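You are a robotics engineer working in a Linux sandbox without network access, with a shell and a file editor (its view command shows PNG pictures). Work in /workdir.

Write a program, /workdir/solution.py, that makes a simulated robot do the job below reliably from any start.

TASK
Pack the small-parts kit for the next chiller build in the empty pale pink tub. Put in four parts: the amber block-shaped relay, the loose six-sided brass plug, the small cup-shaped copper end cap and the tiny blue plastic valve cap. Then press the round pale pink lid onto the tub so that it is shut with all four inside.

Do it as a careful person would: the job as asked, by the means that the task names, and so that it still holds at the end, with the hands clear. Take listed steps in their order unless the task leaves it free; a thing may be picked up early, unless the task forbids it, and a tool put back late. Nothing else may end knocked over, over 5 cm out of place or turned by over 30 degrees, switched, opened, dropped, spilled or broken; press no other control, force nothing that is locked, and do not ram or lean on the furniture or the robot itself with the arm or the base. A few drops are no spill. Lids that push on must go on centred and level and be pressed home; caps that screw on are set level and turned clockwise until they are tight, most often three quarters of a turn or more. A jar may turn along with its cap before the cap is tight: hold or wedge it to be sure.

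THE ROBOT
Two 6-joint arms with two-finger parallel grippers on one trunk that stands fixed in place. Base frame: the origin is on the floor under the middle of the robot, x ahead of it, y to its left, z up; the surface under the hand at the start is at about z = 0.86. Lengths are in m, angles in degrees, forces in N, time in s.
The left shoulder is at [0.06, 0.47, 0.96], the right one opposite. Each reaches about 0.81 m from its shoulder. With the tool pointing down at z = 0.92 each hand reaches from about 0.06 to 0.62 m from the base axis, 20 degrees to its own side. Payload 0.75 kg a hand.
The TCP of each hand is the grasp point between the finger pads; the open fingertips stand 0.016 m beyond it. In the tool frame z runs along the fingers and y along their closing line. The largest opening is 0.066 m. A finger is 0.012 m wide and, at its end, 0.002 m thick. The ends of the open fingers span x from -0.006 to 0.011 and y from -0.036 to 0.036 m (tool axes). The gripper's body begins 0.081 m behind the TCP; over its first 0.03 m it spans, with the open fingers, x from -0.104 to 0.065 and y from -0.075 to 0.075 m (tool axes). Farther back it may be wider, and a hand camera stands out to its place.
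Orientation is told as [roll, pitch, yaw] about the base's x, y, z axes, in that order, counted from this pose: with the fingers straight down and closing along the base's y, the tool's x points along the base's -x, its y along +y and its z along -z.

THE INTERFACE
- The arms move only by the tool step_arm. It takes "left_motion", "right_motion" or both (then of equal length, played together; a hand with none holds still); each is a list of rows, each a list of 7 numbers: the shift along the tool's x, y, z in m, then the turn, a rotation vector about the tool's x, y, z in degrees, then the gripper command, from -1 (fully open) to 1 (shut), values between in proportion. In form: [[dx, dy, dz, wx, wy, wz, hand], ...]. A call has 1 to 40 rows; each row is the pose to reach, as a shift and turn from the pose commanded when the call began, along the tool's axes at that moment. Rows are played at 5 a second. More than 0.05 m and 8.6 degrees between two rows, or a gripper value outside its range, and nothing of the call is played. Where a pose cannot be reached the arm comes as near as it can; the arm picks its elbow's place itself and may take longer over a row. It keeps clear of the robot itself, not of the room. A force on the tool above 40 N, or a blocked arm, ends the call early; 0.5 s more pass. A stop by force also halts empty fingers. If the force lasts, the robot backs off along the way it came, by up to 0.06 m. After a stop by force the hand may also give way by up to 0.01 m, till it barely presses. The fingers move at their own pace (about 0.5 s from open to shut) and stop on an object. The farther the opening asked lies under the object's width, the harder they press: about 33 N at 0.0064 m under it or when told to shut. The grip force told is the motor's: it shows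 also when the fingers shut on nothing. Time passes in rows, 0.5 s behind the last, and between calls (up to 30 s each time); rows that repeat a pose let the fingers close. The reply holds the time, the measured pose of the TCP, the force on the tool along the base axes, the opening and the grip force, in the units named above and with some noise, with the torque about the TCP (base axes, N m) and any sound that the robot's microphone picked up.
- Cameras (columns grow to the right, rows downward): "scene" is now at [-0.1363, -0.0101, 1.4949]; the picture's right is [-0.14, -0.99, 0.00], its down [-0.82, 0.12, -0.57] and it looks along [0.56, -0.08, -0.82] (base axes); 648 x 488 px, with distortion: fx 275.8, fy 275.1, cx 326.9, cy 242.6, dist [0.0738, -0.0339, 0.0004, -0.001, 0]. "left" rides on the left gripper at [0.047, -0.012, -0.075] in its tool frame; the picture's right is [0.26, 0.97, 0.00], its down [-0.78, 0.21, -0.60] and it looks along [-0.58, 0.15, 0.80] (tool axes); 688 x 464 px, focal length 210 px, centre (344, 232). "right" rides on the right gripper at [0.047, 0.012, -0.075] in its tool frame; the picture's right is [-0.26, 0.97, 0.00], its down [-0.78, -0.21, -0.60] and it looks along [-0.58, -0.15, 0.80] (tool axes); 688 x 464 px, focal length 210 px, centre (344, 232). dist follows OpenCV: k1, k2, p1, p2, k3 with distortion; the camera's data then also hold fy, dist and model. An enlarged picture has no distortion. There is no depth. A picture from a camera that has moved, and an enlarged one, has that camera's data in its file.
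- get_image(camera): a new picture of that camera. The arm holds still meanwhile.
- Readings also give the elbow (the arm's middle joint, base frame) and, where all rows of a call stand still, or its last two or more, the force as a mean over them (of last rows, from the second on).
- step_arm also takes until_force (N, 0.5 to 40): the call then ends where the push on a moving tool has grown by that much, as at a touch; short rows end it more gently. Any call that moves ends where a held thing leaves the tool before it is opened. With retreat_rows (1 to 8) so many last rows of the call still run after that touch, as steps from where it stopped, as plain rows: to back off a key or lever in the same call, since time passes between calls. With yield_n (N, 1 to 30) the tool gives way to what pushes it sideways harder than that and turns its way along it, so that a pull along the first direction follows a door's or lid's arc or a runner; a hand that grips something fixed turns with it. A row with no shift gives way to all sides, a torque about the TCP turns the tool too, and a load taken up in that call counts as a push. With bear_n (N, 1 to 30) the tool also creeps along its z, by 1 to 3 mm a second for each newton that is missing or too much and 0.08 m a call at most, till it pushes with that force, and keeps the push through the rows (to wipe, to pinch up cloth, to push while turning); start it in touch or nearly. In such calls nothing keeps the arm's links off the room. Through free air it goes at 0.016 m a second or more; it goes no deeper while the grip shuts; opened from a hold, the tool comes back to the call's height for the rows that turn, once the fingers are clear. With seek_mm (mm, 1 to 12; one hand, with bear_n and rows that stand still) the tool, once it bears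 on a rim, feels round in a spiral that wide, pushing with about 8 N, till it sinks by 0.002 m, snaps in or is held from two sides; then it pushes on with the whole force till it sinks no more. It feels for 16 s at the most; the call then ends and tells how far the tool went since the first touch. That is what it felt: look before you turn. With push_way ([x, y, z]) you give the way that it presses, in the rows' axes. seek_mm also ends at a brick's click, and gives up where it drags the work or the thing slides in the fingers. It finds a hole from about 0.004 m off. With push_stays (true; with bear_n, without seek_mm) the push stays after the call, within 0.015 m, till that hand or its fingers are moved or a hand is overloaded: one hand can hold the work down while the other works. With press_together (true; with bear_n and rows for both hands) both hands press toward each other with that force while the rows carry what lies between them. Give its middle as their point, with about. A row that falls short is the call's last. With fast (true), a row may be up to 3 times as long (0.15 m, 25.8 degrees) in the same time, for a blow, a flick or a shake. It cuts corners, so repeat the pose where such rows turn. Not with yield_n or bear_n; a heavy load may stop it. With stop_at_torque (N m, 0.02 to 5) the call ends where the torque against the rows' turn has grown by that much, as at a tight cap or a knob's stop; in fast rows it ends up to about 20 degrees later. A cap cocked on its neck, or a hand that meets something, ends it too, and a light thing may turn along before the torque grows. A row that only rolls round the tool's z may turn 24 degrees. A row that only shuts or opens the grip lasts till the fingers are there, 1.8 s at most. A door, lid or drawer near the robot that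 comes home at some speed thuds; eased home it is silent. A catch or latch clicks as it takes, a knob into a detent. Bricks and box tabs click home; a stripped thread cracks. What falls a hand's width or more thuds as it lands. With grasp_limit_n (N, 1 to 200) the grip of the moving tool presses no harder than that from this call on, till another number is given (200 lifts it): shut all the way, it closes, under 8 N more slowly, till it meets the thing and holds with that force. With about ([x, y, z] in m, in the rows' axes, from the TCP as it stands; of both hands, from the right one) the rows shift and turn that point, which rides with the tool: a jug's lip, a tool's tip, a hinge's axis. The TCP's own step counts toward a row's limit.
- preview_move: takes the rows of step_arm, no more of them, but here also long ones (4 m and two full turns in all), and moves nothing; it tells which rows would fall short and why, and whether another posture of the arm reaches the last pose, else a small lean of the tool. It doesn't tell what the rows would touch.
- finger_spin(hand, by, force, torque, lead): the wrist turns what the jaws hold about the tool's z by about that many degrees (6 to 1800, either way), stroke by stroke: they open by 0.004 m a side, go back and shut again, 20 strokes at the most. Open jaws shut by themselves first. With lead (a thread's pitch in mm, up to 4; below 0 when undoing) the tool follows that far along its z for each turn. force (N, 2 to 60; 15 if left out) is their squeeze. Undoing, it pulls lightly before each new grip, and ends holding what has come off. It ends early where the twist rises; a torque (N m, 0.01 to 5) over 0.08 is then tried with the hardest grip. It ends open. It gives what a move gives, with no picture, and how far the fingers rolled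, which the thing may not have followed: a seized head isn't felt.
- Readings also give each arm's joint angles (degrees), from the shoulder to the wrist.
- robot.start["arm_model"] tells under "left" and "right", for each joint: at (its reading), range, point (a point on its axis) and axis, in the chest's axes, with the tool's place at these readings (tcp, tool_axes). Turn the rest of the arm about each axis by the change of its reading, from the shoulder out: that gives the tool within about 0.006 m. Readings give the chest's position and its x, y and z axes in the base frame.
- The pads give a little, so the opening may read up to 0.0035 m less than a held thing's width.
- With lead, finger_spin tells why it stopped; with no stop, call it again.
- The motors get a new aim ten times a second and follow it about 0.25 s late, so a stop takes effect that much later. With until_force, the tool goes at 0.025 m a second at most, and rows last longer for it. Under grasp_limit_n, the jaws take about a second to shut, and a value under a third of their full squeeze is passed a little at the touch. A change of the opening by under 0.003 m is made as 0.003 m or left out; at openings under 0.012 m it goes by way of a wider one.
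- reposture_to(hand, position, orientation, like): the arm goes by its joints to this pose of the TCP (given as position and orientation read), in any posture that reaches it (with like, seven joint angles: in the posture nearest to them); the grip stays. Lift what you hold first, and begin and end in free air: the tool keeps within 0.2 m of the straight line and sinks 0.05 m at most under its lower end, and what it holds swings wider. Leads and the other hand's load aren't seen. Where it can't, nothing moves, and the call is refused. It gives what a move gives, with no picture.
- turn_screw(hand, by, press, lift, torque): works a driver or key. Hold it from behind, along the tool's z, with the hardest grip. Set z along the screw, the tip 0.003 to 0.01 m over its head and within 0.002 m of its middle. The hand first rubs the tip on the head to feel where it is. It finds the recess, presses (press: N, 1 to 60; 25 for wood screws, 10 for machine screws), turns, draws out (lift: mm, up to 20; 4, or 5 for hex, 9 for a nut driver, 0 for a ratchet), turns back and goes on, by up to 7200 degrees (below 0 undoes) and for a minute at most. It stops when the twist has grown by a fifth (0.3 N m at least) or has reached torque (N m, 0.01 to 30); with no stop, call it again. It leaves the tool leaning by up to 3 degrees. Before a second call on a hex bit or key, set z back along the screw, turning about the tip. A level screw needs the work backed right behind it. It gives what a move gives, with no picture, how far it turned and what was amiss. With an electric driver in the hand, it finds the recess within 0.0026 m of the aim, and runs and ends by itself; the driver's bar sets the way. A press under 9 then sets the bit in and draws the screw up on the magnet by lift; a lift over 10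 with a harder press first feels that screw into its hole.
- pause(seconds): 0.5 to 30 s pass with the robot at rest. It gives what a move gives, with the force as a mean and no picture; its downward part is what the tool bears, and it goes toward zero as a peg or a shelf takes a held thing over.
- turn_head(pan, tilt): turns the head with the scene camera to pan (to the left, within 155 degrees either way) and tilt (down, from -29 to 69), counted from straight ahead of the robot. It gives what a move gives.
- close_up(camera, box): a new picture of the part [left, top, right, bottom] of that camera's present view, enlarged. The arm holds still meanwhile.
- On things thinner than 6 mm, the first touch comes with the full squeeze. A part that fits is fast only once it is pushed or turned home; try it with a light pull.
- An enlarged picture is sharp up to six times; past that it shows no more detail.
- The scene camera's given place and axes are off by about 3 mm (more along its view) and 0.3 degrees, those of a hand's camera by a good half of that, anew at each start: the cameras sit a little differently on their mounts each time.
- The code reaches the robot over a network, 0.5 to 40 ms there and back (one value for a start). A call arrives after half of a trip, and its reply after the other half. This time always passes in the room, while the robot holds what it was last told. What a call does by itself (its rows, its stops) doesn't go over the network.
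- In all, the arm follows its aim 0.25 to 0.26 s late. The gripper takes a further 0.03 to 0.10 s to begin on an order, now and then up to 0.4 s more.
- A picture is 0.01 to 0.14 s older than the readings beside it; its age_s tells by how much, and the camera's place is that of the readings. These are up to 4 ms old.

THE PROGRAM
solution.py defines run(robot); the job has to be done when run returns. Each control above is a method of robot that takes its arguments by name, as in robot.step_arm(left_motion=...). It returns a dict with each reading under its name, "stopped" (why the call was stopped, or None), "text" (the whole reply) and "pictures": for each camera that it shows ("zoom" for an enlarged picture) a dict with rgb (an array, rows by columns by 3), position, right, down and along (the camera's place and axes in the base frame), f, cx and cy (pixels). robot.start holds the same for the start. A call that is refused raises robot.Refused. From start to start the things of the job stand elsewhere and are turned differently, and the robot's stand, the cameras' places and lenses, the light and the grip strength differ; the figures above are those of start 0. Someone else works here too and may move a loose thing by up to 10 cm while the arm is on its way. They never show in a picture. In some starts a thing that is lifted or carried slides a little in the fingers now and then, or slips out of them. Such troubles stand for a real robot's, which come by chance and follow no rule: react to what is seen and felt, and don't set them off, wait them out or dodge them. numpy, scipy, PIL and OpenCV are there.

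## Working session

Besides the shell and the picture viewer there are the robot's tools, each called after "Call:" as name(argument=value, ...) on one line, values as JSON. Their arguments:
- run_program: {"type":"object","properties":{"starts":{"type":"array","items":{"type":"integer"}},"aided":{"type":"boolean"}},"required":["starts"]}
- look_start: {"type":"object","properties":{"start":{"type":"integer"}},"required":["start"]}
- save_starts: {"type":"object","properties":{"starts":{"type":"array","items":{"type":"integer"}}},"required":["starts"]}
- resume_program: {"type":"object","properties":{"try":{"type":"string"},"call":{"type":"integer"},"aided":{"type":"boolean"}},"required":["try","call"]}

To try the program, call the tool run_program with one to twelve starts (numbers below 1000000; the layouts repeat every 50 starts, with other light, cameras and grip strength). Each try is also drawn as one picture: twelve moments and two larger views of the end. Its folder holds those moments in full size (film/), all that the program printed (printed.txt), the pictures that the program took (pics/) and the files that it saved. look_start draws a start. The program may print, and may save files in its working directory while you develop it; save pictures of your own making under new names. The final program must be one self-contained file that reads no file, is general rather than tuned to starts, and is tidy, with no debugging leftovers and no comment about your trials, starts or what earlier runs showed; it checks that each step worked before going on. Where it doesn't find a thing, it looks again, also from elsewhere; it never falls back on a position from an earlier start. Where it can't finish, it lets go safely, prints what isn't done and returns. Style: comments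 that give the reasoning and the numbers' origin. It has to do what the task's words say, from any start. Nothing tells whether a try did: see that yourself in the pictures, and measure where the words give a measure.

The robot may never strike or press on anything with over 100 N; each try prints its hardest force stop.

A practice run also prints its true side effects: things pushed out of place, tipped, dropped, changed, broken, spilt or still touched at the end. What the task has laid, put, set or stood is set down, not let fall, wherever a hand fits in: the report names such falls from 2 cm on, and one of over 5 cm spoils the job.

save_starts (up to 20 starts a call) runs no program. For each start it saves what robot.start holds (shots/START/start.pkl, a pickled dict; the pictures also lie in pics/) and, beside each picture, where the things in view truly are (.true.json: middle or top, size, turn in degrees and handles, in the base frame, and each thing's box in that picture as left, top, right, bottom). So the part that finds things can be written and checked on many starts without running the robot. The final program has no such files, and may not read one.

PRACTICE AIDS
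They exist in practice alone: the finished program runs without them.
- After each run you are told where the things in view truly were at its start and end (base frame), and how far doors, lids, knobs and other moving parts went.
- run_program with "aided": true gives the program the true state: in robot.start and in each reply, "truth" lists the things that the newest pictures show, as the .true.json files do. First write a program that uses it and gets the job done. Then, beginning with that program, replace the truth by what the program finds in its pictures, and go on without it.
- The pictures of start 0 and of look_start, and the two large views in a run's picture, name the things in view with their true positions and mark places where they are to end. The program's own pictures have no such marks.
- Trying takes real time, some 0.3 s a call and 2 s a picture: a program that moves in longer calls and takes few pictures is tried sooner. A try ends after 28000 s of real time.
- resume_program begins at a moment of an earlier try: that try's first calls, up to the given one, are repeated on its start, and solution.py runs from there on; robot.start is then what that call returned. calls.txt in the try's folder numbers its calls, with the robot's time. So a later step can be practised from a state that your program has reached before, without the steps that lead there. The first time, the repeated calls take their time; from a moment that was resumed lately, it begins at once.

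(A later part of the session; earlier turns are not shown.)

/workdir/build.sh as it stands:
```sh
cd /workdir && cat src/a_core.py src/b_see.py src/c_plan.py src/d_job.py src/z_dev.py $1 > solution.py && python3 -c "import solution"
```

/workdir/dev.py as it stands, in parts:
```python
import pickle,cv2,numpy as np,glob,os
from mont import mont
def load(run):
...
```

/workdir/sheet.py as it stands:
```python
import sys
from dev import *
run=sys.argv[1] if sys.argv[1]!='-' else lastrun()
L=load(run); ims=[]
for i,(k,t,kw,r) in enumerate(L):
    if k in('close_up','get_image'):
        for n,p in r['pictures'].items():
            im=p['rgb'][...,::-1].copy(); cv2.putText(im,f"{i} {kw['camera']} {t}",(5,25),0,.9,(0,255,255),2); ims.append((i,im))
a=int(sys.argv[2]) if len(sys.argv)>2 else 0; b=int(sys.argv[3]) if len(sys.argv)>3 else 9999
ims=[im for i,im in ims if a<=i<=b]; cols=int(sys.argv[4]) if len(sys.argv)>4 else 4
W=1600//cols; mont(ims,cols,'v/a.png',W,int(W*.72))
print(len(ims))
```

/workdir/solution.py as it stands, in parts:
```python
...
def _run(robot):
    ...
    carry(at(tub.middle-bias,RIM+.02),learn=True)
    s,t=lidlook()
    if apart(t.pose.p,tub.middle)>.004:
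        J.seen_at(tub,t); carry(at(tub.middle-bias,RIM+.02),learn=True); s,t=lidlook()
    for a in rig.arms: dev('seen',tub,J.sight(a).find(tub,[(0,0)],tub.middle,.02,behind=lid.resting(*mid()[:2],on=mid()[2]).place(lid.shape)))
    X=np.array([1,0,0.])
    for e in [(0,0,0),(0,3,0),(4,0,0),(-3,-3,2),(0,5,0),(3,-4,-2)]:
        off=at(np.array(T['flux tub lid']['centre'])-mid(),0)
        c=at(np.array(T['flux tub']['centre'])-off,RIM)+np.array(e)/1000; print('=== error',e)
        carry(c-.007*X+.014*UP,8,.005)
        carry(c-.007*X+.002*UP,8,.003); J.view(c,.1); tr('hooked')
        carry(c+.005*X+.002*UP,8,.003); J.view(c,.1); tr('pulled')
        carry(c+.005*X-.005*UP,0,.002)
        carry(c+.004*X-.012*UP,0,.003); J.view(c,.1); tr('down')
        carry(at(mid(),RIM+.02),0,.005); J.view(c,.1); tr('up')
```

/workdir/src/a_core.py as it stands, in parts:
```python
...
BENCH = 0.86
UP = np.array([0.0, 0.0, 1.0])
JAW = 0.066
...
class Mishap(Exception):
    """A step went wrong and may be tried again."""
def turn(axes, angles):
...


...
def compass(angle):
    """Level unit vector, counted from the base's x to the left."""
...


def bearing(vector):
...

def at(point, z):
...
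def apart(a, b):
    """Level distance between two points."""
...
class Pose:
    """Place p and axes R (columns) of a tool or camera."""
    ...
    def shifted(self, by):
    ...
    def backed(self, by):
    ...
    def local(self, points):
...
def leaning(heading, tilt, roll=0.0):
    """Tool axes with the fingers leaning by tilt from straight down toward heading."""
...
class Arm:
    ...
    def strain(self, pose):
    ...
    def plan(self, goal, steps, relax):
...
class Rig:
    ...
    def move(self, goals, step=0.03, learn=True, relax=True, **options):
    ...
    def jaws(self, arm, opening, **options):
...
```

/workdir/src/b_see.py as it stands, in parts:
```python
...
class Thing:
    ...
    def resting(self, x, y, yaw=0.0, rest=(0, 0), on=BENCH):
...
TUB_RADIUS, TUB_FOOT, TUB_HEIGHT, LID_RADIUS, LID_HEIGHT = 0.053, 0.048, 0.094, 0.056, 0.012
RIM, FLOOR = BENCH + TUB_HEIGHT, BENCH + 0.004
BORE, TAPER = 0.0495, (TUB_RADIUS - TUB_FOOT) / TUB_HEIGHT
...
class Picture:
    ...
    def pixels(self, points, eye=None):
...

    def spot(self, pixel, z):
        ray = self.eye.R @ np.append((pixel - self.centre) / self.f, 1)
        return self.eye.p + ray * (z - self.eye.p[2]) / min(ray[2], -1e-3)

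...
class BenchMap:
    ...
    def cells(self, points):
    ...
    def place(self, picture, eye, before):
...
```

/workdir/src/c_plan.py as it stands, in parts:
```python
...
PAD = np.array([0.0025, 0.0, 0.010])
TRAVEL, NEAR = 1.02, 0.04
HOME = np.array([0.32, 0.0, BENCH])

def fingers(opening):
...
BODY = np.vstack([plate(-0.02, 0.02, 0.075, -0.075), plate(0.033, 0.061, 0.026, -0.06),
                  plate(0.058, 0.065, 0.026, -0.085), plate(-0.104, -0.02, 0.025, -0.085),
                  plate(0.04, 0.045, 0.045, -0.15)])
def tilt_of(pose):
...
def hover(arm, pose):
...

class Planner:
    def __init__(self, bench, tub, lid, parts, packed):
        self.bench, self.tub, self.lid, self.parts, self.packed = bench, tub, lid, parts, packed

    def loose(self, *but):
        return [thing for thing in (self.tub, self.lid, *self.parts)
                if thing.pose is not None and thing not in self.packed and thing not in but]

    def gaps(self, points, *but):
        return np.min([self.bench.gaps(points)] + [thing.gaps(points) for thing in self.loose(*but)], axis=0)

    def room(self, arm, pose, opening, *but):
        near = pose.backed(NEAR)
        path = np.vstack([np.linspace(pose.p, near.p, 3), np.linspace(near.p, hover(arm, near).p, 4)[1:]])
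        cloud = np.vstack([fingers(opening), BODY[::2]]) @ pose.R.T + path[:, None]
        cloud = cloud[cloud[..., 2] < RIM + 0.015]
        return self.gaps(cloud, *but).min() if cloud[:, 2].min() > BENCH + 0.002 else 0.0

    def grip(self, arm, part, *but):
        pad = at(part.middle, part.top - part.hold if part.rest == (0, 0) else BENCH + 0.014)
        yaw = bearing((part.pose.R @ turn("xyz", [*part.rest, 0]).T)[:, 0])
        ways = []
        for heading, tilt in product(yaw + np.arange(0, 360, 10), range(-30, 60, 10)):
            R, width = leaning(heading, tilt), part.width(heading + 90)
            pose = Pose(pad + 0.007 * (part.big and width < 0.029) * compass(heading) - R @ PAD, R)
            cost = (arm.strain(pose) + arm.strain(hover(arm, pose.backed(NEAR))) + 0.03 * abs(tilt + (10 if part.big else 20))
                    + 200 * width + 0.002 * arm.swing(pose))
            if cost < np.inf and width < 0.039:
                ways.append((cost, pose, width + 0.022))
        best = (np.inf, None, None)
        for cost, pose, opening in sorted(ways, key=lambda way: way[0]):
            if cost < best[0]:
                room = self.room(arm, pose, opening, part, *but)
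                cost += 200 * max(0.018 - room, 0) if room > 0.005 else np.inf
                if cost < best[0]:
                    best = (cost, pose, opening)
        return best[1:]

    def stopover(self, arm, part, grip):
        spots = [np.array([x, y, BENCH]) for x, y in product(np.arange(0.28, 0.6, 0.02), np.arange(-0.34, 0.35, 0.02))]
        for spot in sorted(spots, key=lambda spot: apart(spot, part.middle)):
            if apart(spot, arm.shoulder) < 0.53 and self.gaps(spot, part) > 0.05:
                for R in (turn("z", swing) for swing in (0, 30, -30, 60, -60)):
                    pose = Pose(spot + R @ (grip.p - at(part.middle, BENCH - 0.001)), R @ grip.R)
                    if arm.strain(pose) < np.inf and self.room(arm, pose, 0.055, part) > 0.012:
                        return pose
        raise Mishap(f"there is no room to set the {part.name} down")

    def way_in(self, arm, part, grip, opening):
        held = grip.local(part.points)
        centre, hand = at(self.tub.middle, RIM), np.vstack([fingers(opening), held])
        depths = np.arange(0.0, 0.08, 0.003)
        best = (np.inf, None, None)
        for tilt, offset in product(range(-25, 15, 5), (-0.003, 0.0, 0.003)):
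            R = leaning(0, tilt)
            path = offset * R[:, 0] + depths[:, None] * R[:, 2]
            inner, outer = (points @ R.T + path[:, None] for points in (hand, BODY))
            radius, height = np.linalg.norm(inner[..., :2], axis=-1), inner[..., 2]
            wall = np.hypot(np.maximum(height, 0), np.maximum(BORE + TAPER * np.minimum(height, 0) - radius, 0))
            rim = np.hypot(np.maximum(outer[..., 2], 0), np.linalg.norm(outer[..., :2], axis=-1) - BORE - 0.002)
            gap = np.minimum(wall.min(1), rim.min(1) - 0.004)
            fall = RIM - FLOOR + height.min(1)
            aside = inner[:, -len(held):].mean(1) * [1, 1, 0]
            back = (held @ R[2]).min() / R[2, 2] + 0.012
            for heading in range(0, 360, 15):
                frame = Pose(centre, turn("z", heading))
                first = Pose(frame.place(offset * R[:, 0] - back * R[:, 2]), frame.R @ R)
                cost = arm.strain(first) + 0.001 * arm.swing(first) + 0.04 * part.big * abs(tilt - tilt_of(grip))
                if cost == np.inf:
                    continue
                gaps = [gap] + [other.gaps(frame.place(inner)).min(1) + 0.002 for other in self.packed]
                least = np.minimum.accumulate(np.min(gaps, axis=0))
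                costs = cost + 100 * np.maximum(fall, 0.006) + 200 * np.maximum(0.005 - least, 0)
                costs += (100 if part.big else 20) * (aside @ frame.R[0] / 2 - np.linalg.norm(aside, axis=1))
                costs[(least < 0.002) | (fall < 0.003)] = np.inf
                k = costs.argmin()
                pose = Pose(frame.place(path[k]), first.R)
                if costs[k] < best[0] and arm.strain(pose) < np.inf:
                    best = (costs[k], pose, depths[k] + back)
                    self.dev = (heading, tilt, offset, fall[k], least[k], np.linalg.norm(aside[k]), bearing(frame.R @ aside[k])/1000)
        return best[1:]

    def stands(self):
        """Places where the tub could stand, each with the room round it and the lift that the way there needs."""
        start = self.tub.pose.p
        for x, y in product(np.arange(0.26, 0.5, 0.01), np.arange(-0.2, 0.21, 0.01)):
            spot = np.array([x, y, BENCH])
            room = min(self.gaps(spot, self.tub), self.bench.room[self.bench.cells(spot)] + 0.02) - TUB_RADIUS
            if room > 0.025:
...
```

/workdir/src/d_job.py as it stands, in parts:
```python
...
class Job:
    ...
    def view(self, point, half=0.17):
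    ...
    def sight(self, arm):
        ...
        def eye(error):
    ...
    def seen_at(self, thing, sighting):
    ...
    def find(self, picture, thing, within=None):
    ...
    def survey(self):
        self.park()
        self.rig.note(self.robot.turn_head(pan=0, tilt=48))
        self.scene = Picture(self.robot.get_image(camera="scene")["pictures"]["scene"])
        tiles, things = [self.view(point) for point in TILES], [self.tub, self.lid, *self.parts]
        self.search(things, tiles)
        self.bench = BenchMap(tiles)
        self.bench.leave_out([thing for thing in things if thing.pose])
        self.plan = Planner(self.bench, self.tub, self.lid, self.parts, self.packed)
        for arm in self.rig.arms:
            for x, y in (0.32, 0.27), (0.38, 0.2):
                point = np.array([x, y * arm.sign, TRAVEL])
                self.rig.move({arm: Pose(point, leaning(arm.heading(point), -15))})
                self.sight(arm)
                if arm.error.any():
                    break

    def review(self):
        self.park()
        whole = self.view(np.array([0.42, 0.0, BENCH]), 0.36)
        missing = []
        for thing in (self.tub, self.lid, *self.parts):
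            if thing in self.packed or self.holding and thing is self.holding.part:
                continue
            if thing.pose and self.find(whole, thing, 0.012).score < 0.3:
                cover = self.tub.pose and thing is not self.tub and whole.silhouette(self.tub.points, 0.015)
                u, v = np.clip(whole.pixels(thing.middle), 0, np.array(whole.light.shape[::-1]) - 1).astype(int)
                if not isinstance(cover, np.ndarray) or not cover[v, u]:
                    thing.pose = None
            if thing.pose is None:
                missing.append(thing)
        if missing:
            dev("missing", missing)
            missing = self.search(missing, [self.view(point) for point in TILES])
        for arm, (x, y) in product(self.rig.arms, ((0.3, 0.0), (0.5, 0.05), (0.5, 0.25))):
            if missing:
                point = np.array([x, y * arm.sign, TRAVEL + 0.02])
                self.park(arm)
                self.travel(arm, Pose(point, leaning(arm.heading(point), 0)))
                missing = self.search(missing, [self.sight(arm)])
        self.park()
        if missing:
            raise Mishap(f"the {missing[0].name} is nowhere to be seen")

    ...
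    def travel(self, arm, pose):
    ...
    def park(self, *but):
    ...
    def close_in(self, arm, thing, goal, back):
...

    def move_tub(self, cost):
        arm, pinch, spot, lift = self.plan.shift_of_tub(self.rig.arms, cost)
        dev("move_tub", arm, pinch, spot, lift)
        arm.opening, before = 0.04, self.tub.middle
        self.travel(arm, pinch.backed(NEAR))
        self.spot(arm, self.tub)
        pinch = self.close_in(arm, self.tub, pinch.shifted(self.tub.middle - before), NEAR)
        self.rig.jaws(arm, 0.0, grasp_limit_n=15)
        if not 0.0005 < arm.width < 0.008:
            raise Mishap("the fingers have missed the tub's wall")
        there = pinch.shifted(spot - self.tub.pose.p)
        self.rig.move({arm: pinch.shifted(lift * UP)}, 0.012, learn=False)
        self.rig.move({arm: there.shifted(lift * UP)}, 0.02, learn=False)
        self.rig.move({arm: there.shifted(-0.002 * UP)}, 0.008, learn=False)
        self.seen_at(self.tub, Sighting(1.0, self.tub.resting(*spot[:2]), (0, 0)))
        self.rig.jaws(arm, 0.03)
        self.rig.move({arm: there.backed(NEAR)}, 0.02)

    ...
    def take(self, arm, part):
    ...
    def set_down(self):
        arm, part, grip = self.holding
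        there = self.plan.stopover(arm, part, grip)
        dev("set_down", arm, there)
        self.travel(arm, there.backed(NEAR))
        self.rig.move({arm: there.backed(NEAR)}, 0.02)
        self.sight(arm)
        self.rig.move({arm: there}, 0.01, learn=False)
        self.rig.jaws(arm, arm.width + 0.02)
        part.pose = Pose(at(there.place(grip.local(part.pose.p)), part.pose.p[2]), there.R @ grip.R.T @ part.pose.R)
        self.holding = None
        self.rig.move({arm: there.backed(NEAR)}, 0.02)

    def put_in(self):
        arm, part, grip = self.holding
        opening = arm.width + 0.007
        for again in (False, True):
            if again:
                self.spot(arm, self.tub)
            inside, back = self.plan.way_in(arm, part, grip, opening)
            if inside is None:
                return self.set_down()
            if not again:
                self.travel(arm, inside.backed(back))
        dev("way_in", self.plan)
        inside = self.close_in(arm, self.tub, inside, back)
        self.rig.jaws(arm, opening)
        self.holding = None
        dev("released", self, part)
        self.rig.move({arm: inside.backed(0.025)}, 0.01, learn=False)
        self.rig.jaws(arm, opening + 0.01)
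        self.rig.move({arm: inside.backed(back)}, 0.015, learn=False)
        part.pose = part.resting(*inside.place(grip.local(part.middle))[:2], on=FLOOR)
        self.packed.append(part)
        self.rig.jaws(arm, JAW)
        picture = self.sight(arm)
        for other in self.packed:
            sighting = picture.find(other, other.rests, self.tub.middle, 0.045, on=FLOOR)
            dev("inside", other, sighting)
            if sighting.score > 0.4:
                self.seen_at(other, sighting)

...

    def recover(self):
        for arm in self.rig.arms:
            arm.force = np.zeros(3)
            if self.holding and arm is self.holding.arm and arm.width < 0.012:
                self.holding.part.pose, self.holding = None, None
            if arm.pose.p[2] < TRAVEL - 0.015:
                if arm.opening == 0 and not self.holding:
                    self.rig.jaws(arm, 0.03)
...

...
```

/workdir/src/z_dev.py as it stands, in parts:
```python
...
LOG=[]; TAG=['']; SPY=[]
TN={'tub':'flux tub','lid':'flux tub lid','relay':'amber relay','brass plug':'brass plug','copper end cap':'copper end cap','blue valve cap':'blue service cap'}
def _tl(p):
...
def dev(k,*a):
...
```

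```bash
cd /workdir && python3 - <<'EOF'
s=open('src/c_plan.py').read()
head=s[:s.index("    def way_in(")]
head=head.replace('''class Planner:
    def __init__(self, bench, tub, lid, parts, packed):
        self.bench, self.tub, self.lid, self.parts, self.packed = bench, tub, lid, parts, packed

    def loose(self, *but):
        return [thing for thing in (self.tub, self.lid, *self.parts)
                if thing.pose is not None and thing not in self.packed and thing not in but]
''','''def grid(xs, ys, cell):
    return [np.array([x, y, BENCH]) for x, y in product(*(np.arange(a, b + cell / 2, cell) for a, b in (xs, ys)))]


def clasp(arms, lid, half=LID_REACH):
    """Poses of both hands with the lid, whose underside has the given pose, between their fingertips."""
    return {arm: Pose(lid.place([0, arm.sign * half, TIP_DROP + 0.002]), lid.R @ leaning(-90 * arm.sign, LID_TILT))
            for arm in arms}


def level(point, z):
    return Pose(at(point, z), np.eye(3))


class Planner:
    def __init__(self, arms, bench, tub, lid, parts):
        self.arms, self.bench, self.tub, self.lid, self.parts = arms, bench, tub, lid, parts
        self.filled = np.zeros((0, 3))
        self.troubles, self.chance = 0, np.random.default_rng(0)

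    def whim(self):
        return self.chance.uniform(0, 0.3 * min(self.troubles, 4))

    def loose(self, *but):
        return [thing for thing in (self.tub, self.lid, *self.parts) if thing.pose and thing not in but]
''')
head=head.replace("HOME = np.array","LID_TILT, LID_REACH, LID_OPENING, TIP_DROP = 28, 0.058, 0.055, 0.019\nHOME = np.array")
head=head.replace("+ 200 * width + 0.002 * arm.swing(pose))","+ 200 * width + 0.002 * arm.swing(pose) + self.whim())")
head=head.replace("""        spots = [np.array([x, y, BENCH]) for x, y in product(np.arange(0.28, 0.6, 0.02), np.arange(-0.34, 0.35, 0.02))]
        for spot in sorted(spots, key=lambda spot: apart(spot, part.middle)):""","""        for spot in sorted(grid((0.28, 0.58), (-0.34, 0.34), 0.02), key=lambda spot: apart(spot, part.middle)):""")
head=head.replace("cloud[:, 2].min() > BENCH + 0.002","cloud[:, 2].min() > BENCH + 0.001")
tail='''    def way_in(self, arm, part, grip, opening):
        held, centre = grip.local(part.points), at(self.tub.middle, RIM)
        depths = np.arange(0.0, 0.08, 0.002)
        best = (np.inf, None, None)
        for tilt, offset in product(range(-25, 15, 5), (-0.003, 0.0, 0.003)):
            R = leaning(0, tilt)
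            path = offset * R[:, 0] + depths[:, None] * R[:, 2]
            inner, outer = (points @ R.T + path[:, None] for points in (np.vstack([fingers(opening), held]), BODY))
            radius, height = np.linalg.norm(inner[..., :2], axis=-1), inner[..., 2]
            wall = np.hypot(np.maximum(height, 0), np.maximum(BORE + TAPER * np.minimum(height, 0) - radius, 0))
            rim = np.hypot(np.maximum(outer[..., 2], 0), np.linalg.norm(outer[..., :2], axis=-1) - BORE - 0.002)
            fall = RIM - FLOOR + height.min(1)
            k = np.sum(np.minimum.accumulate((wall.min(1) > 0.0025) & (rim.min(1) > 0.006) & (fall > 0.002))) - 1
            if k < 0 or fall[k] > 0.035:
                continue
            back = (held @ R[2]).min() / R[2, 2] + 0.012 + depths[k]
            for frame in (Pose(centre, turn("z", heading)) for heading in range(0, 360, 15)):
                pose = Pose(frame.place(path[k]), frame.R @ R)
                aside = at(pose.place(held.mean(0)) - centre, 0)
                crowd = np.exp(-np.sum((self.filled - aside) ** 2, axis=1) / 0.018 ** 2).sum()
                cost = (arm.strain(pose) + arm.strain(pose.backed(back)) + 0.001 * arm.swing(pose) + self.whim()
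                        + 100 * max(fall[k], 0.008) + 0.01 * crowd + 0.03 * part.big * abs(tilt - tilt_of(grip))
                        + (100 if part.big else 30) * (aside[0] / 2 - np.linalg.norm(aside)))
                if cost < best[0]:
                    best = (cost, pose, back)
                    self.dev = (bearing(pose.R[:, 1]) - 90, tilt, offset, fall[k], crowd / 1000, *aside[:2])
        return best[1:]

    def pinch(self, spot, lift):
        shift, best = spot - self.tub.pose.p, (np.inf, None, None)
        for arm, swing, tilt, side in product(self.arms, range(-60, 61, 30), range(0, 50, 10), (90, -90)):
            heading = arm.heading(self.tub.middle) + swing
            pose = Pose(at(self.tub.middle + 0.05 * compass(heading + side), RIM - 0.004), leaning(heading, tilt))
            poses = [pose.shifted(by + up * UP) for by in (0, shift) for up in (0, lift)]
            cost = sum(map(arm.strain, poses)) + 0.02 * abs(tilt - 10) + 0.005 * abs(swing) + self.whim()
            if cost < best[0]:
                best = (cost, arm, pose)
        return best[1:]

    def shift_of_tub(self, ready):
        stands, now = [], self.tub.pose
        for spot in grid((0.26, 0.5), (-0.2, 0.2), 0.01):
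            room = min(self.gaps(spot, self.tub), self.bench.room[self.bench.cells(spot)] + 0.02) - TUB_RADIUS
            if room > 0.025:
                path = np.linspace(now.p, spot, 15)
                tops = [thing.top for thing in self.loose(self.tub) if thing.gaps(path).min() < TUB_RADIUS + 0.008]
                lift = max(tops + [BENCH]) - BENCH + 0.012
                stands.append((apart(spot, HOME) + 3 * max(0.06 - room, 0) + 3 * lift, spot, lift))
        for _, spot, lift in sorted(stands, key=lambda stand: stand[0]):
            self.tub.pose = level(spot, BENCH)
            fits = ready(0.025)
            self.tub.pose = now
            if fits:
                arm, pose = self.pinch(spot, lift)
                if arm:
                    return arm, pose, spot, lift
        raise Mishap("there is no place in reach for the tub")

    def serves(self, arm, margin=0.0):
        return apart(self.tub.middle, arm.shoulder) < 0.57 - margin

    def next_part(self):
        for part in self.loose(self.tub, self.lid):
            for arm in sorted(self.arms, key=lambda arm: max(apart(part.middle, arm.shoulder), 0.5)
                              - 0.07 * self.serves(arm)):
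                if self.grip(arm, part, self.tub)[0]:
                    return arm, part
        raise Mishap("no hand can get at the parts that are left")

    def both_reach(self, point, margin):
        far = point + margin * compass(np.copysign(45, point[1]))
        return all(arm.strain(pose) < np.inf for arm, pose in clasp(self.arms, level(far, CARRY)).items())

    def can_clasp(self, spot, margin):
        hands = clasp(self.arms, level(spot, BENCH + 0.002), LID_REACH + 0.02)
        return self.both_reach(spot, margin) and all(
            self.room(arm, pose, LID_OPENING, self.lid) > 0.004 + margin / 2 for arm, pose in hands.items())

    def push_of_lid(self):
        start = self.lid.pose.p
        spots = [spot for spot in grid((0.3, 0.48), (-0.1, 0.1), 0.015) if self.can_clasp(spot, 0.015)]
        spots.sort(key=lambda spot: apart(spot, start) + abs(spot[0] - start[0]) + abs(spot[1]) / 2 + self.whim() / 10)
        nearer = min(self.arms, key=lambda arm: apart(start, arm.shoulder))
        if spots and apart(start, nearer.shoulder) > 0.53:
            spots += [start - 0.07 * compass(nearer.heading(start) + swing) for swing in (0, 30, -30)]
        for (flip, tilt), spot, arm in product(((0, LID_TILT), (0, 10), (180, 10), (180, 25)), spots, self.arms):
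            way = bearing(spot - start)
            behind = start - (LID_REACH + 0.02) * compass(way) + (TIP_DROP + 0.002) * UP
            first = Pose(behind, leaning(way + flip, tilt))
            length = apart(spot, start) + 0.02
            path = [first.shifted(along * compass(way)) for along in np.linspace(0, length, 6)]
            if (max(map(arm.strain, path)) < np.inf
                    and self.gaps(np.linspace(start, spot, 12), self.lid).min() > LID_RADIUS + 0.004
                    and all(self.room(arm, pose, LID_OPENING, self.lid) > 0.004 for pose in path)):
                return arm, first, length * compass(way)
        return None
'''
s=(head+tail).replace("TRAVEL, NEAR = 1.02, 0.04","TRAVEL, NEAR, CARRY = 1.02, 0.04, RIM + 0.018")
open('src/c_plan.py','w').write(s)

j=open('src/d_job.py').read()
j=j.replace("Planner(self.bench, self.tub, self.lid, self.parts, self.packed)","Planner(self.rig.arms, self.bench, self.tub, self.lid, self.parts)")
j=j.replace('''    def move_tub(self, cost):
        arm, pinch, spot, lift = self.plan.shift_of_tub(self.rig.arms, cost)''','''    def move_tub(self, ready):
        arm, pinch, spot, lift = self.plan.shift_of_tub(ready)''')
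old=j[j.index("        inside = self.close_in(arm, self.tub, inside, back)"):j.index("        arm, part, grip = self.holding\n        if part.big")]
new='''        left = max(0.046 + FLOOR - inside.place(grip.local(part.points))[:, 2].min(), 0)
        inside = self.close_in(arm, self.tub, inside.backed(left), back - left).backed(-left)
        for pose in map(inside.backed, np.linspace(left, 0, 2 + int(left / 0.009))[1:]):
            self.rig.move({arm: pose}, 0.005, learn=False)
            dev("arrived", arm, pose)
            if arm.pose.p[2] - pose.p[2] > 0.003:
                break
        self.rig.jaws(arm, opening)
        self.holding, part.pose = None, None
        self.packed.append(part)
        dev("released", self, part)
        self.rig.move({arm: pose.backed(0.022)}, 0.01, learn=False)
        self.rig.jaws(arm, opening + 0.01)
        self.rig.move({arm: inside.backed(back)}, 0.015, learn=False)
        self.rig.jaws(arm, JAW)
        picture = self.sight(arm)
        floor = np.array([spot - HOME for spot in grid(HOME[0] + np.array([-0.042, 0.042]), (-0.042, 0.042), 0.002)
                          if apart(spot, HOME) < 0.042])
        u, v = picture.pixel_index(at(self.tub.middle, FLOOR + 0.02) + floor)
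        colours = {other.colour: floor[picture.masks[other.colour][v, u] > 0] for other in self.packed}
        self.plan.filled = np.vstack([*colours.values(), colours.get("yellow", floor[:0])])
        dev("colours", {k: len(v) for k, v in colours.items()})

    def pack(self):
        if not self.holding:
            arm, part = self.plan.next_part()

            def ready(margin):
                return self.plan.serves(arm, margin) and self.plan.grip(arm, part)[0]

            if not ready(0):
                return self.move_tub(ready)
            self.take(arm, part)
'''
j=j.replace(old,new)
j=j.replace("opening = arm.width + 0.007","opening = arm.width + 0.005")
j=j.replace('''                u, v = np.clip(whole.pixels(thing.middle), 0, np.array(whole.light.shape[::-1]) - 1).astype(int)
''','''                u, v = whole.pixel_index(thing.middle)
''')
j=j.replace('''    def recover(self):''','''    # ---- the lid

    def touch_down(self, goals, by):
        self.rig.move({arm: pose.shifted(0.008 * UP) for arm, pose in goals.items()}, 0.015, learn=False)
        self.rig.move({arm: pose.shifted(-by * UP) for arm, pose in goals.items()}, 0.005, learn=False)
        for arm, pose in goals.items():
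            high = arm.pose.p[2] - (pose.p[2] - 0.002)
            dev("touch", arm.side, round(high * 1000, 1))
            if abs(high) > 0.007:
                raise Mishap("the fingertips have not met the bench beside the lid")
            arm.error[2] -= 1000 * high

    def push_lid(self):
        arm, first, way = self.plan.push_of_lid()
        dev("push", arm.side, _tl(first), way * 1000)
        arm.opening, before = LID_OPENING, self.lid.middle
        self.travel(arm, first.backed(NEAR))
        self.spot(arm, self.lid)
        first = self.close_in(arm, self.lid, first.shifted(self.lid.middle - before + 0.012 * UP), NEAR)
        first = first.shifted(-0.012 * UP)
        self.touch_down({arm: first}, 0.011)
        self.rig.move({arm: first}, 0.005, learn=False)
        self.rig.move({arm: first.shifted(way)}, 0.012, learn=False)
        self.lid.pose = self.lid.pose.shifted(way - 0.02 * compass(bearing(way)))
        self.rig.move({arm: first.shifted(way - 0.01 * compass(bearing(way))).backed(0.02)}, 0.02, learn=False)

    def lid_in_hands(self):
        left, right = (arm.pose.p for arm in self.rig.arms)
        return (left + right) / 2 - (TIP_DROP + 0.002) * UP, np.linalg.norm(left - right) / 2

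    def carry(self, point, step, tilt=0):
        half = self.lid_in_hands()[1]
        if half < LID_REACH - 0.008:
            raise Mishap("the lid is not between the hands")
        self.rig.move(clasp(self.rig.arms, Pose(point, turn("y", -tilt)), half), step, learn=False, relax=False)
        dev("carry", point * 1000, tilt, "miss", (self.lid_in_hands()[0] - point) * 1000, (self.rig.left.pose.p - self.rig.right.pose.p) * 1000)

    def lift_lid(self):
        rig, lid = self.rig, self.lid
        for arm in rig.arms:
            arm.opening = LID_OPENING
        rig.move({arm: hover(arm, pose) for arm, pose in clasp(rig.arms, lid.pose, LID_REACH + 0.04).items()}, 0.04)
        for up in 0.1, 0.05:
            rig.move(clasp(rig.arms, lid.pose.shifted(up * UP), LID_REACH + 0.03), 0.02)
            for arm in rig.arms:
                self.spot(arm, lid)
        self.touch_down(clasp(rig.arms, lid.pose, LID_REACH + 0.02), 0.011)
        rig.move(clasp(rig.arms, lid.pose, LID_REACH - 0.002), 0.005, learn=False)
        for arm in rig.arms:
            arm.force = np.array([0, -11.0 * arm.sign, 0])
        rig.move({arm: arm.pose for arm in rig.arms}, learn=False)
        self.carry(at(self.lid_in_hands()[0], CARRY), 0.008)

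    def recover(self):''')
open('src/d_job.py','w').write(j)
b=open('src/b_see.py').read()
b=b.replace('''    def spot(self, pixel, z):''','''    def pixel_index(self, points):
        return np.clip(self.pixels(points), 0, np.array(self.light.shape[::-1]) - 1).round().astype(int).T

    def spot(self, pixel, z):''')
open('src/b_see.py','w').write(b)
EOF
cat > e8.py <<'EOF'

def _run(robot):
    J=Job(robot); rig=J.rig; L,R=rig.arms; T=robot.truth
    J.packed+=J.parts; J.parts=[]
    J.survey()
    tub,lid=J.tub,J.lid
    def tr(tag=''): print('      TRUE',tag,*[(T[n]['centre'],T[n]['tilt']) for n in('flux tub','flux tub lid')],'lid-tub',(np.array(T['flux tub lid']['centre'])-T['flux tub']['centre'])*1000)
    J.park(R); t0=time.time()
    J.push_lid(); J.review(); print('can clasp',J.plan.can_clasp(lid.middle,0)); J.lift_lid()
    mid=lambda:J.lid_in_hands()[0]
    def carry(p,tilt=0,step=.008): J.carry(p,step,tilt)
    def lidlook():
        p=J.view(at((mid()+tub.middle)/2,RIM-.02),.15)
        s=p.find(lid,[(0,0)],mid(),.02,on=mid()[2]); dev('seen',lid,s); print('      mid',mid()*1000)
        dev('seen',tub,p.find(tub,[(0,0)],tub.middle,.12))
        t=p.find(tub,[(0,0)],tub.middle,.12,behind=lid.resting(*mid()[:2],on=mid()[2]).place(lid.shape)); dev('seen',tub,t); tr(); return s,t
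    s,t=lidlook(); bias=at(s.pose.p-mid(),0) if s.pose else np.zeros(3); print('bias',bias*1000)
    J.seen_at(tub,t)
    carry(at(tub.middle-bias,CARRY))
    s,t=lidlook()
    if t.pose and apart(t.pose.p,tub.middle)>.004:
        J.seen_at(tub,t); carry(at(tub.middle-bias,CARRY)); s,t=lidlook()
    for a in rig.arms: 
        e=a.error.copy(); dev('seen',tub,J.sight(a).find(tub,[(0,0)],tub.middle,.02,behind=lid.resting(*mid()[:2],on=mid()[2]).place(lid.shape))); print('   before',e); a.error=e
    X=np.array([1,0,0.])
    for e in [(0,0,0),(0,3,0),(4,0,0),(-3,-3,2),(0,5,0),(3,-4,-2)]:
        off=at(np.array(T['flux tub lid']['centre'])-mid(),0)
        c=at(np.array(T['flux tub']['centre'])-off,RIM)+np.array(e)/1000; print('=== error',e)
        carry(c-.007*X+.014*UP,8,.005)
        carry(c-.007*X+.002*UP,8,.003); J.view(c,.1); tr('hooked')
        carry(c+.005*X+.002*UP,8,.003); J.view(c,.1); tr('pulled')
        carry(c+.005*X-.005*UP,0,.002)
        carry(c+.004*X-.012*UP,0,.003); J.view(c,.1); tr('down')
        carry(at(mid(),CARRY),0,.005); J.view(c,.1); tr('up')
EOF
sh build.sh e8.py
```

```text
(no output)
```

Call:
resume_program(try="013_start3", call=156, aided=true)

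```text
start 3: the program ran to its end; ended at 429 s after 110 calls; force stops 0; side effects: flux lid is still touched; picture: runs/016_start3/film.png
truly, at the start (base frame, m): amber relay middle [0.559, 0.077, 0.882], turned -151.0 degrees; brass plug middle [0.497, 0.18, 0.871], turned -65.0 degrees; flux tub middle [0.44, 0.04, 0.907], turned -175.0 degrees; blue service cap middle [0.235, -0.091, 0.87], turned -176.0 degrees; copper end cap middle [0.366, 0.156, 0.871], turned 99.0 degrees; flux tub lid middle [0.42, -0.2, 0.866], turned -90.0 degrees; filter drier middle [0.595, -0.177, 0.888], turned -160.0 degrees
truly, at the end (base frame, m): amber relay middle [0.385, 0.013, 0.906], turned 134.0 degrees; brass plug middle [0.356, -0.015, 0.9], turned 110.0 degrees; flux tub middle [0.371, 0.006, 0.932], turned -177.0 degrees; flux tub lid middle [0.371, 0.005, 0.977], turned -81.0 degrees; filter drier middle [0.595, -0.177, 0.888], turned -160.0 degrees; brass flare cap middle [0.619, -0.244, 0.888], turned -160.0 degrees; slim copper u-bend middle [0.689, 0.068, 0.866], turned -87.0 degrees; nut driver middle [0.51, 0.38, 0.875], turned -86.0 degrees; cross screwdriver middle [0.57, 0.39, 0.875], turned -93.0 degrees; ink pad middle [0.705, -0.27, 0.867], turned -90.0 degrees; adjustable spanner middle [0.645, 0.38, 0.868], turned -84.0 degrees; short copper tube middle [0.765, 0.174, 0.866], turned -96.0 degrees; short copper tube middle [0.775, 0.134, 0.866], turned -88.0 degrees; test card middle [0.57, -0.41, 0.86], turned -87.0 degrees; short copper tube middle [0.786, 0.094, 0.866], turned -80.0 degrees
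truly, parts that move: yellow vent button slides from 0 (shut) to 3 (open) mm: -0 at the start, -0 to -0 on the way, -0 at the end; coupler release sleeve slides from 0 (shut) to 6 (open) mm: -0 at the start, -0 to -0 on the way, -0 at the end; leak tester gauge needle turns from 0 (shut) to 270 (open) degrees: -0 at the start, -0 to -0 on the way, -0 at the end
-0.7 114.   -0.9]
      TRUE hooked ([0.347, 0.004, 0.918], 8) ([0.341, 0.002, 0.962], 8) lid-tub [-6. -2. 44.]
 84   392s carry    [350.9   5.  958. ] 8 miss [-1.7  0.4  0.5] [  0.2 113.5  -3.2]
      TRUE pulled ([0.36, 0.004, 0.919], 8) ([0.354, 0.004, 0.963], 8) lid-tub [-6.  0. 44.]
 86   396s carry    [350.9   5.  951. ] 0 miss [1.3 0.4 0.3] [ -0.3 114.8  -3.4]
 87   398s carry    [349.9   5.  944. ] 0 miss [1.1 0.2 3.2] [ -0.1 114.5  -2.1]
      TRUE down ([0.353, 0.004, 0.908], 1) ([0.353, 0.004, 0.952], 1) lid-tub [ 0.  0. 44.]
 89   400s carry    [351.1   5.3 972. ] 0 miss [ 1.7 -0.   0.6] [ -0.2 114.8  -3.3]
      TRUE up ([0.355, 0.004, 0.933], 0) ([0.355, 0.004, 0.978], 0) lid-tub [ 0.  0. 45.]
=== error (0, 5, 0)
 91   402s carry    [345.7  10.2 968. ] 8 miss [-3.2 -1.  -0.7] [ -0.2 113.8   1.1]
 92   404s carry    [345.7  10.2 956. ] 8 miss [-3.1 -0.8 -0.5] [  0.1 114.1  -1.5]
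      TRUE hooked ([0.353, 0.009, 0.915], 7) ([0.347, 0.008, 0.959], 7) lid-tub [-6. -1. 44.]
 94   406s carry    [357.7  10.2 956. ] 8 miss [-2.6  0.3  0.7] [  0.4 113.5  -4.2]
      TRUE pulled ([0.366, 0.008, 0.916], 8) ([0.36, 0.009, 0.961], 8) lid-tub [-6.  1. 45.]
 96   410s carry    [357.7  10.2 949. ] 0 miss [1.1 0.8 0.2] [ -0.3 114.7  -3. ]
 97   412s carry    [356.7  10.2 942. ] 0 miss [1.6 0.5 4.5] [  0.2 114.4  -3.1]
      TRUE down ([0.361, 0.009, 0.907], 0) ([0.361, 0.009, 0.952], 0) lid-tub [ 0.  0. 45.]
 99   414s carry    [358.3  10.7 972. ] 0 miss [ 1.  -0.4 -0. ] [ -0.3 114.7  -1.5]
      TRUE up ([0.361, 0.01, 0.932], 1) ([0.362, 0.009, 0.977], 1) lid-tub [ 1. -1. 45.]
=== error (3, -4, -2)
101   417s carry    [354.4   7.4 966. ] 8 miss [-3.  -0.7 -1.7] [ -0.3 113.6   0.7]
102   419s carry    [354.4   7.4 954. ] 8 miss [-3.5 -0.9 -0.4] [ -0.5 113.7  -0.7]
      TRUE hooked ([0.361, 0.006, 0.913], 8) ([0.355, 0.005, 0.958], 8) lid-tub [-6. -1. 45.]
104   421s carry    [366.4   7.4 954. ] 8 miss [-2.3  0.1 -0.1] [  0.  113.2  -4. ]
      TRUE pulled ([0.375, 0.005, 0.914], 8) ([0.369, 0.006, 0.958], 8) lid-tub [-6.  1. 44.]
106   425s carry    [366.4   7.4 947. ] 0 miss [ 1.8 -0.2  0.7] [  0.2 114.5  -3.4]
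107   427s carry    [365.4   7.4 940. ] 0 miss [2.3 0.  7. ] [ -0.3 114.6  -2.1]
      TRUE down ([0.37, 0.006, 0.907], 0) ([0.37, 0.006, 0.952], 0) lid-tub [ 0.  0. 45.]
109   429s carry    [367.7   7.4 972. ] 0 miss [ 1.1 -0.9  0.4] [ -0.3 114.9  -2. ]
      TRUE up ([0.371, 0.006, 0.932], 1) ([0.371, 0.005, 0.977], 1) lid-tub [ 0. -1. 45.]
cpu 8
```

```bash
cd /workdir; cat runs/016_start3/printed.txt; python3 sheet.py - 18 999 5
```

```text
 13   280s seen     tub 0.72 [324.4  -0.3 907. ]    | true [327.   0. 907.] tilt 0 yaw -177.0
 13   280s seen     lid 0.98 [ 417.4 -200.8  866. ]    | true [ 420. -200.  866.] tilt 0 yaw -90.0
 15   284s sight    left [-2.2  2.   1.3 -2.4  0.5  0.6] 68/72
 17   287s sight    right [-3.6 -1.8 -3.   3.1 -0.2 -2.4] 54/64
 18   290s push     right [ 408.9 -278.3  881. ] h84 t28 [ 19.8 180.7   0. ]
 20   293s sight    right [-2.9  1.3 -0.5  2.1 -0.9 -2.5] 14/38
 20   293s seen     lid 0.64 [ 416.3 -201.7  866. ]    | true [ 420. -200.  866.] tilt 0 yaw -90.0
 23   297s sight    right [-0.4 -0.6  0.4  2.4 -0.6 -2.4] 19/28
 23   297s seen     lid 0.57 [ 416.2 -200.9  866. ]    | true [ 420. -200.  866.] tilt 0 yaw -90.0
 25   300s arrived  right [ 407.7 -278.4  893. ] h84 t28 miss [-1.2  0.7  0.6]
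 27   304s touch    right -2.9
can clasp True
 36   322s sight    left [-1.   2.1  2.5 -1.9  0.5  0.7] 33/39
 36   322s seen     lid 0.96 [433.8 -42.  866. ]    | true [436. -42. 866.] tilt 0 yaw -84.0
 37   322s sight    right [-1.  -0.3  0.9  2.7 -0.6 -2.6] 69/78
 37   322s seen     lid 0.84 [433.1 -41.7 866. ]    | true [436. -42. 866.] tilt 0 yaw -84.0
 39   325s sight    left [-0.8  1.8  2.6 -1.9  0.7  0.7] 36/44
 39   325s seen     lid 0.72 [433.8 -42.  866. ]    | true [436. -42. 866.] tilt 0 yaw -84.0
 40   325s sight    right [-0.5 -0.3  0.7  2.5 -0.6 -2.5] 63/72
 40   325s seen     lid 0.78 [433.2 -41.7 866. ]    | true [436. -42. 866.] tilt 0 yaw -84.0
 42   329s touch    left -0.6
 42   329s touch    right -3.0
 45   337s carry    [435.1 -40.8 972. ] 0 miss [1.7 0.6 2.3] [ -0.4 114.3  -4.9]
 46   337s seen     lid 0.34 [437.6 -41.  980.3]    | true [440. -41. 980.] tilt 1 yaw -82.0
      mid [436.8 -40.2 974.3]
 46   337s seen     tub 0.58 [325.3  -0.4 907. ]    | true [327.   0. 907.] tilt 0 yaw -177.0
 46   337s seen     tub 0.58 [325.3  -0.4 907. ]    | true [327.   0. 907.] tilt 0 yaw -177.0
      TRUE  ([0.327, 0.0, 0.907], 0) ([0.44, -0.041, 0.98], 1) lid-tub [113. -41.  73.]
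bias [ 0.7 -0.8  0. ]
 46   337s seen     tub 0.58 [325.3  -0.4 907. ]    | true [327.   0. 907.] tilt 0 yaw -177.0
 47   341s carry    [324.6   0.4 972. ] 0 miss [ 0.6 -0.8  0.6] [ -0.3 115.3   1.2]
 48   341s seen     lid 0.00  | true [328.  -2. 978.] tilt 3 yaw -82.0
      mid [325.2  -0.4 972.6]
 48   341s seen     tub 0.39 [323.7  -0.4 907. ]    | true [327.   0. 907.] tilt 0 yaw -177.0
 48   341s seen     tub 0.44 [323.7  -0.4 907. ]    | true [327.   0. 907.] tilt 0 yaw -177.0
      TRUE  ([0.327, 0.0, 0.907], 0) ([0.328, -0.002, 0.978], 3) lid-tub [ 1. -2. 71.]
 49   341s sight    left [-1.5  2.1  3.  -1.9  0.5  0.6] 37/45
 49   341s seen     tub 0.20 [324.4  -0.2 907. ]    | true [327.   0. 907.] tilt 0 yaw -177.0
   before [-0.8  1.8  3.2 -1.9  0.7  0.7]
 50   341s sight    right [-0.9 -0.4 -0.1  2.4 -0.7 -2.5] 34/37
 50   341s seen     tub 0.16 [324.1  -0.1 907. ]    | true [327.   0. 907.] tilt 0 yaw -177.0
   before [-0.5 -0.3  3.7  2.5 -0.6 -2.5]
=== error (0, 0, 0)
 51   344s carry    [317.2   1.6 968. ] 8 miss [-2.9 -1.1  0.3] [ -1.4 113.9   1.3]
 52   346s carry    [317.2   1.6 956. ] 8 miss [-2.7 -1.1  1.6] [ -0.5 113.9   0.5]
      TRUE hooked ([0.327, 0.0, 0.907], 0) ([0.319, -0.001, 0.962], 8) lid-tub [-8. -1. 55.]
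 54   348s carry    [329.2   1.6 956. ] 8 miss [-2.6  0.7  1. ] [ -0.5 114.1  -2.9]
      TRUE pulled ([0.331, 0.0, 0.907], 0) ([0.331, 0.001, 0.961], 8) lid-tub [ 0.  1. 54.]
 56   352s carry    [329.2   1.6 949. ] 0 miss [1.5 0.6 1.6] [ -0.4 115.   -3.5]
   [call 57 heard snap]
 57   354s carry    [328.2   1.6 942. ] 0 miss [2.1 0.5 4.5] [ -0.4 114.9  -3.1]
      TRUE down ([0.333, 0.001, 0.907], 0) ([0.333, 0.001, 0.952], 0) lid-tub [ 0.  0. 45.]
 59   356s carry    [330.2   2.1 972. ] 0 miss [ 0.9 -0.1  0.3] [ -0.8 115.1  -3.2]
      TRUE up ([0.334, 0.001, 0.933], 1) ([0.334, 0.001, 0.978], 1) lid-tub [ 0.  0. 45.]
=== error (0, 3, 0)
 61   359s carry    [324.1   5.  968. ] 8 miss [-3.1 -1.1 -1.2] [ -0.8 113.7   1. ]
 62   361s carry    [324.1   5.  956. ] 8 miss [-3.6 -1.3  0. ] [ -0.2 113.8  -0.5]
      TRUE hooked ([0.331, 0.004, 0.916], 8) ([0.325, 0.002, 0.96], 8) lid-tub [-6. -2. 44.]
 64   363s carry    [336.1   5.  956. ] 8 miss [-2.8  0.4  1. ] [ -0.2 113.8  -3.4]
      TRUE pulled ([0.344, 0.004, 0.917], 8) ([0.338, 0.004, 0.961], 8) lid-tub [-6.  0. 44.]
 66   367s carry    [336.1   5.  949. ] 0 miss [1.1 0.6 0.7] [ -0.3 114.8  -3.5]
 67   369s carry    [335.1   5.  942. ] 0 miss [1.6 0.2 4.2] [ -0.2 114.7  -4.3]
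      TRUE down ([0.339, 0.004, 0.907], 0) ([0.339, 0.004, 0.952], 0) lid-tub [ 0.  0. 45.]
 69   371s carry    [336.7   5.2 972. ] 0 miss [1.1 0.3 0.5] [ -0.1 114.7  -2.6]
      TRUE up ([0.34, 0.005, 0.933], 1) ([0.34, 0.004, 0.978], 1) lid-tub [ 0. -1. 45.]
=== error (4, 0, 0)
 71   373s carry    [334.9   6.5 968. ] 8 miss [-3.5 -0.8 -0.6] [ -0.3 113.7   1. ]
 72   375s carry    [334.9   6.5 956. ] 8 miss [-3.2 -0.8 -1.5] [ -0.5 113.8  -0.5]
      TRUE hooked ([0.342, 0.006, 0.915], 8) ([0.336, 0.004, 0.959], 8) lid-tub [-6. -2. 44.]
 74   377s carry    [346.9   6.5 956. ] 8 miss [-1.7  0.3  0.5] [  0.4 113.7  -3.9]
      TRUE pulled ([0.356, 0.005, 0.916], 8) ([0.35, 0.005, 0.961], 8) lid-tub [-6.  0. 45.]
 76   381s carry    [346.9   6.5 949. ] 0 miss [ 1.6 -0.1  1.1] [ -0.3 114.8  -2.8]
 77   383s carry    [345.9   6.5 942. ] 0 miss [1.4 0.6 4. ] [ -0.1 114.7  -3.9]
      TRUE down ([0.349, 0.006, 0.907], 0) ([0.349, 0.006, 0.952], 0) lid-tub [ 0.  0. 45.]
 79   385s carry    [347.3   7.1 972. ] 0 miss [ 1.6 -0.   0.2] [  0.2 114.8  -1.9]
      TRUE up ([0.351, 0.007, 0.933], 1) ([0.351, 0.006, 0.978], 1) lid-tub [ 0. -1. 45.]
=== error (-3, -3, 2)
 81   388s carry    [338.9   5.  970. ] 8 miss [-3.5 -1.1 -1.2] [ -0.2 113.9   1. ]
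 82   390s carry    [338.9   5.  958. ] 8 miss [-2.6 -1.1 -0. ] [ -0.7 114.   -0.9]
      TRUE hooked ([0.347, 0.004, 0.918], 8) ([0.341, 0.002, 0.962], 8) lid-tub [-6. -2. 44.]
 84   392s carry    [350.9   5.  958. ] 8 miss [-1.7  0.4  0.5] [  0.2 113.5  -3.2]
      TRUE pulled ([0.36, 0.004, 0.919], 8) ([0.354, 0.004, 0.963], 8) lid-tub [-6.  0. 44.]
 86   396s carry    [350.9   5.  951. ] 0 miss [1.3 0.4 0.3] [ -0.3 114.8  -3.4]
 87   398s carry    [349.9   5.  944. ] 0 miss [1.1 0.2 3.2] [ -0.1 114.5  -2.1]
      TRUE down ([0.353, 0.004, 0.908], 1) ([0.353, 0.004, 0.952], 1) lid-tub [ 0.  0. 44.]
 89   400s carry    [351.1   5.3 972. ] 0 miss [ 1.7 -0.   0.6] [ -0.2 114.8  -3.3]
      TRUE up ([0.355, 0.004, 0.933], 0) ([0.355, 0.004, 0.978], 0) lid-tub [ 0.  0. 45.]
=== error (0, 5, 0)
 91   402s carry    [345.7  10.2 968. ] 8 miss [-3.2 -1.  -0.7] [ -0.2 113.8   1.1]
 92   404s carry    [345.7  10.2 956. ] 8 miss [-3.1 -0.8 -0.5] [  0.1 114.1  -1.5]
      TRUE hooked ([0.353, 0.009, 0.915], 7) ([0.347, 0.008, 0.959], 7) lid-tub [-6. -1. 44.]
 94   406s carry    [357.7  10.2 956. ] 8 miss [-2.6  0.3  0.7] [  0.4 113.5  -4.2]
      TRUE pulled ([0.366, 0.008, 0.916], 8) ([0.36, 0.009, 0.961], 8) lid-tub [-6.  1. 45.]
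 96   410s carry    [357.7  10.2 949. ] 0 miss [1.1 0.8 0.2] [ -0.3 114.7  -3. ]
 97   412s carry    [356.7  10.2 942. ] 0 miss [1.6 0.5 4.5] [  0.2 114.4  -3.1]
      TRUE down ([0.361, 0.009, 0.907], 0) ([0.361, 0.009, 0.952], 0) lid-tub [ 0.  0. 45.]
 99   414s carry    [358.3  10.7 972. ] 0 miss [ 1.  -0.4 -0. ] [ -0.3 114.7  -1.5]
      TRUE up ([0.361, 0.01, 0.932], 1) ([0.362, 0.009, 0.977], 1) lid-tub [ 1. -1. 45.]
=== error (3, -4, -2)
101   417s carry    [354.4   7.4 966. ] 8 miss [-3.  -0.7 -1.7] [ -0.3 113.6   0.7]
102   419s carry    [354.4   7.4 954. ] 8 miss [-3.5 -0.9 -0.4] [ -0.5 113.7  -0.7]
      TRUE hooked ([0.361, 0.006, 0.913], 8) ([0.355, 0.005, 0.958], 8) lid-tub [-6. -1. 45.]
104   421s carry    [366.4   7.4 954. ] 8 miss [-2.3  0.1 -0.1] [  0.  113.2  -4. ]
      TRUE pulled ([0.375, 0.005, 0.914], 8) ([0.369, 0.006, 0.958], 8) lid-tub [-6.  1. 44.]
106   425s carry    [366.4   7.4 947. ] 0 miss [ 1.8 -0.2  0.7] [  0.2 114.5  -3.4]
107   427s carry    [365.4   7.4 940. ] 0 miss [2.3 0.  7. ] [ -0.3 114.6  -2.1]
      TRUE down ([0.37, 0.006, 0.907], 0) ([0.37, 0.006, 0.952], 0) lid-tub [ 0.  0. 45.]
109   429s carry    [367.7   7.4 972. ] 0 miss [ 1.1 -0.9  0.4] [ -0.3 114.9  -2. ]
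      TRUE up ([0.371, 0.006, 0.932], 1) ([0.371, 0.005, 0.977], 1) lid-tub [ 0. -1. 45.]
cpu 8
35
```

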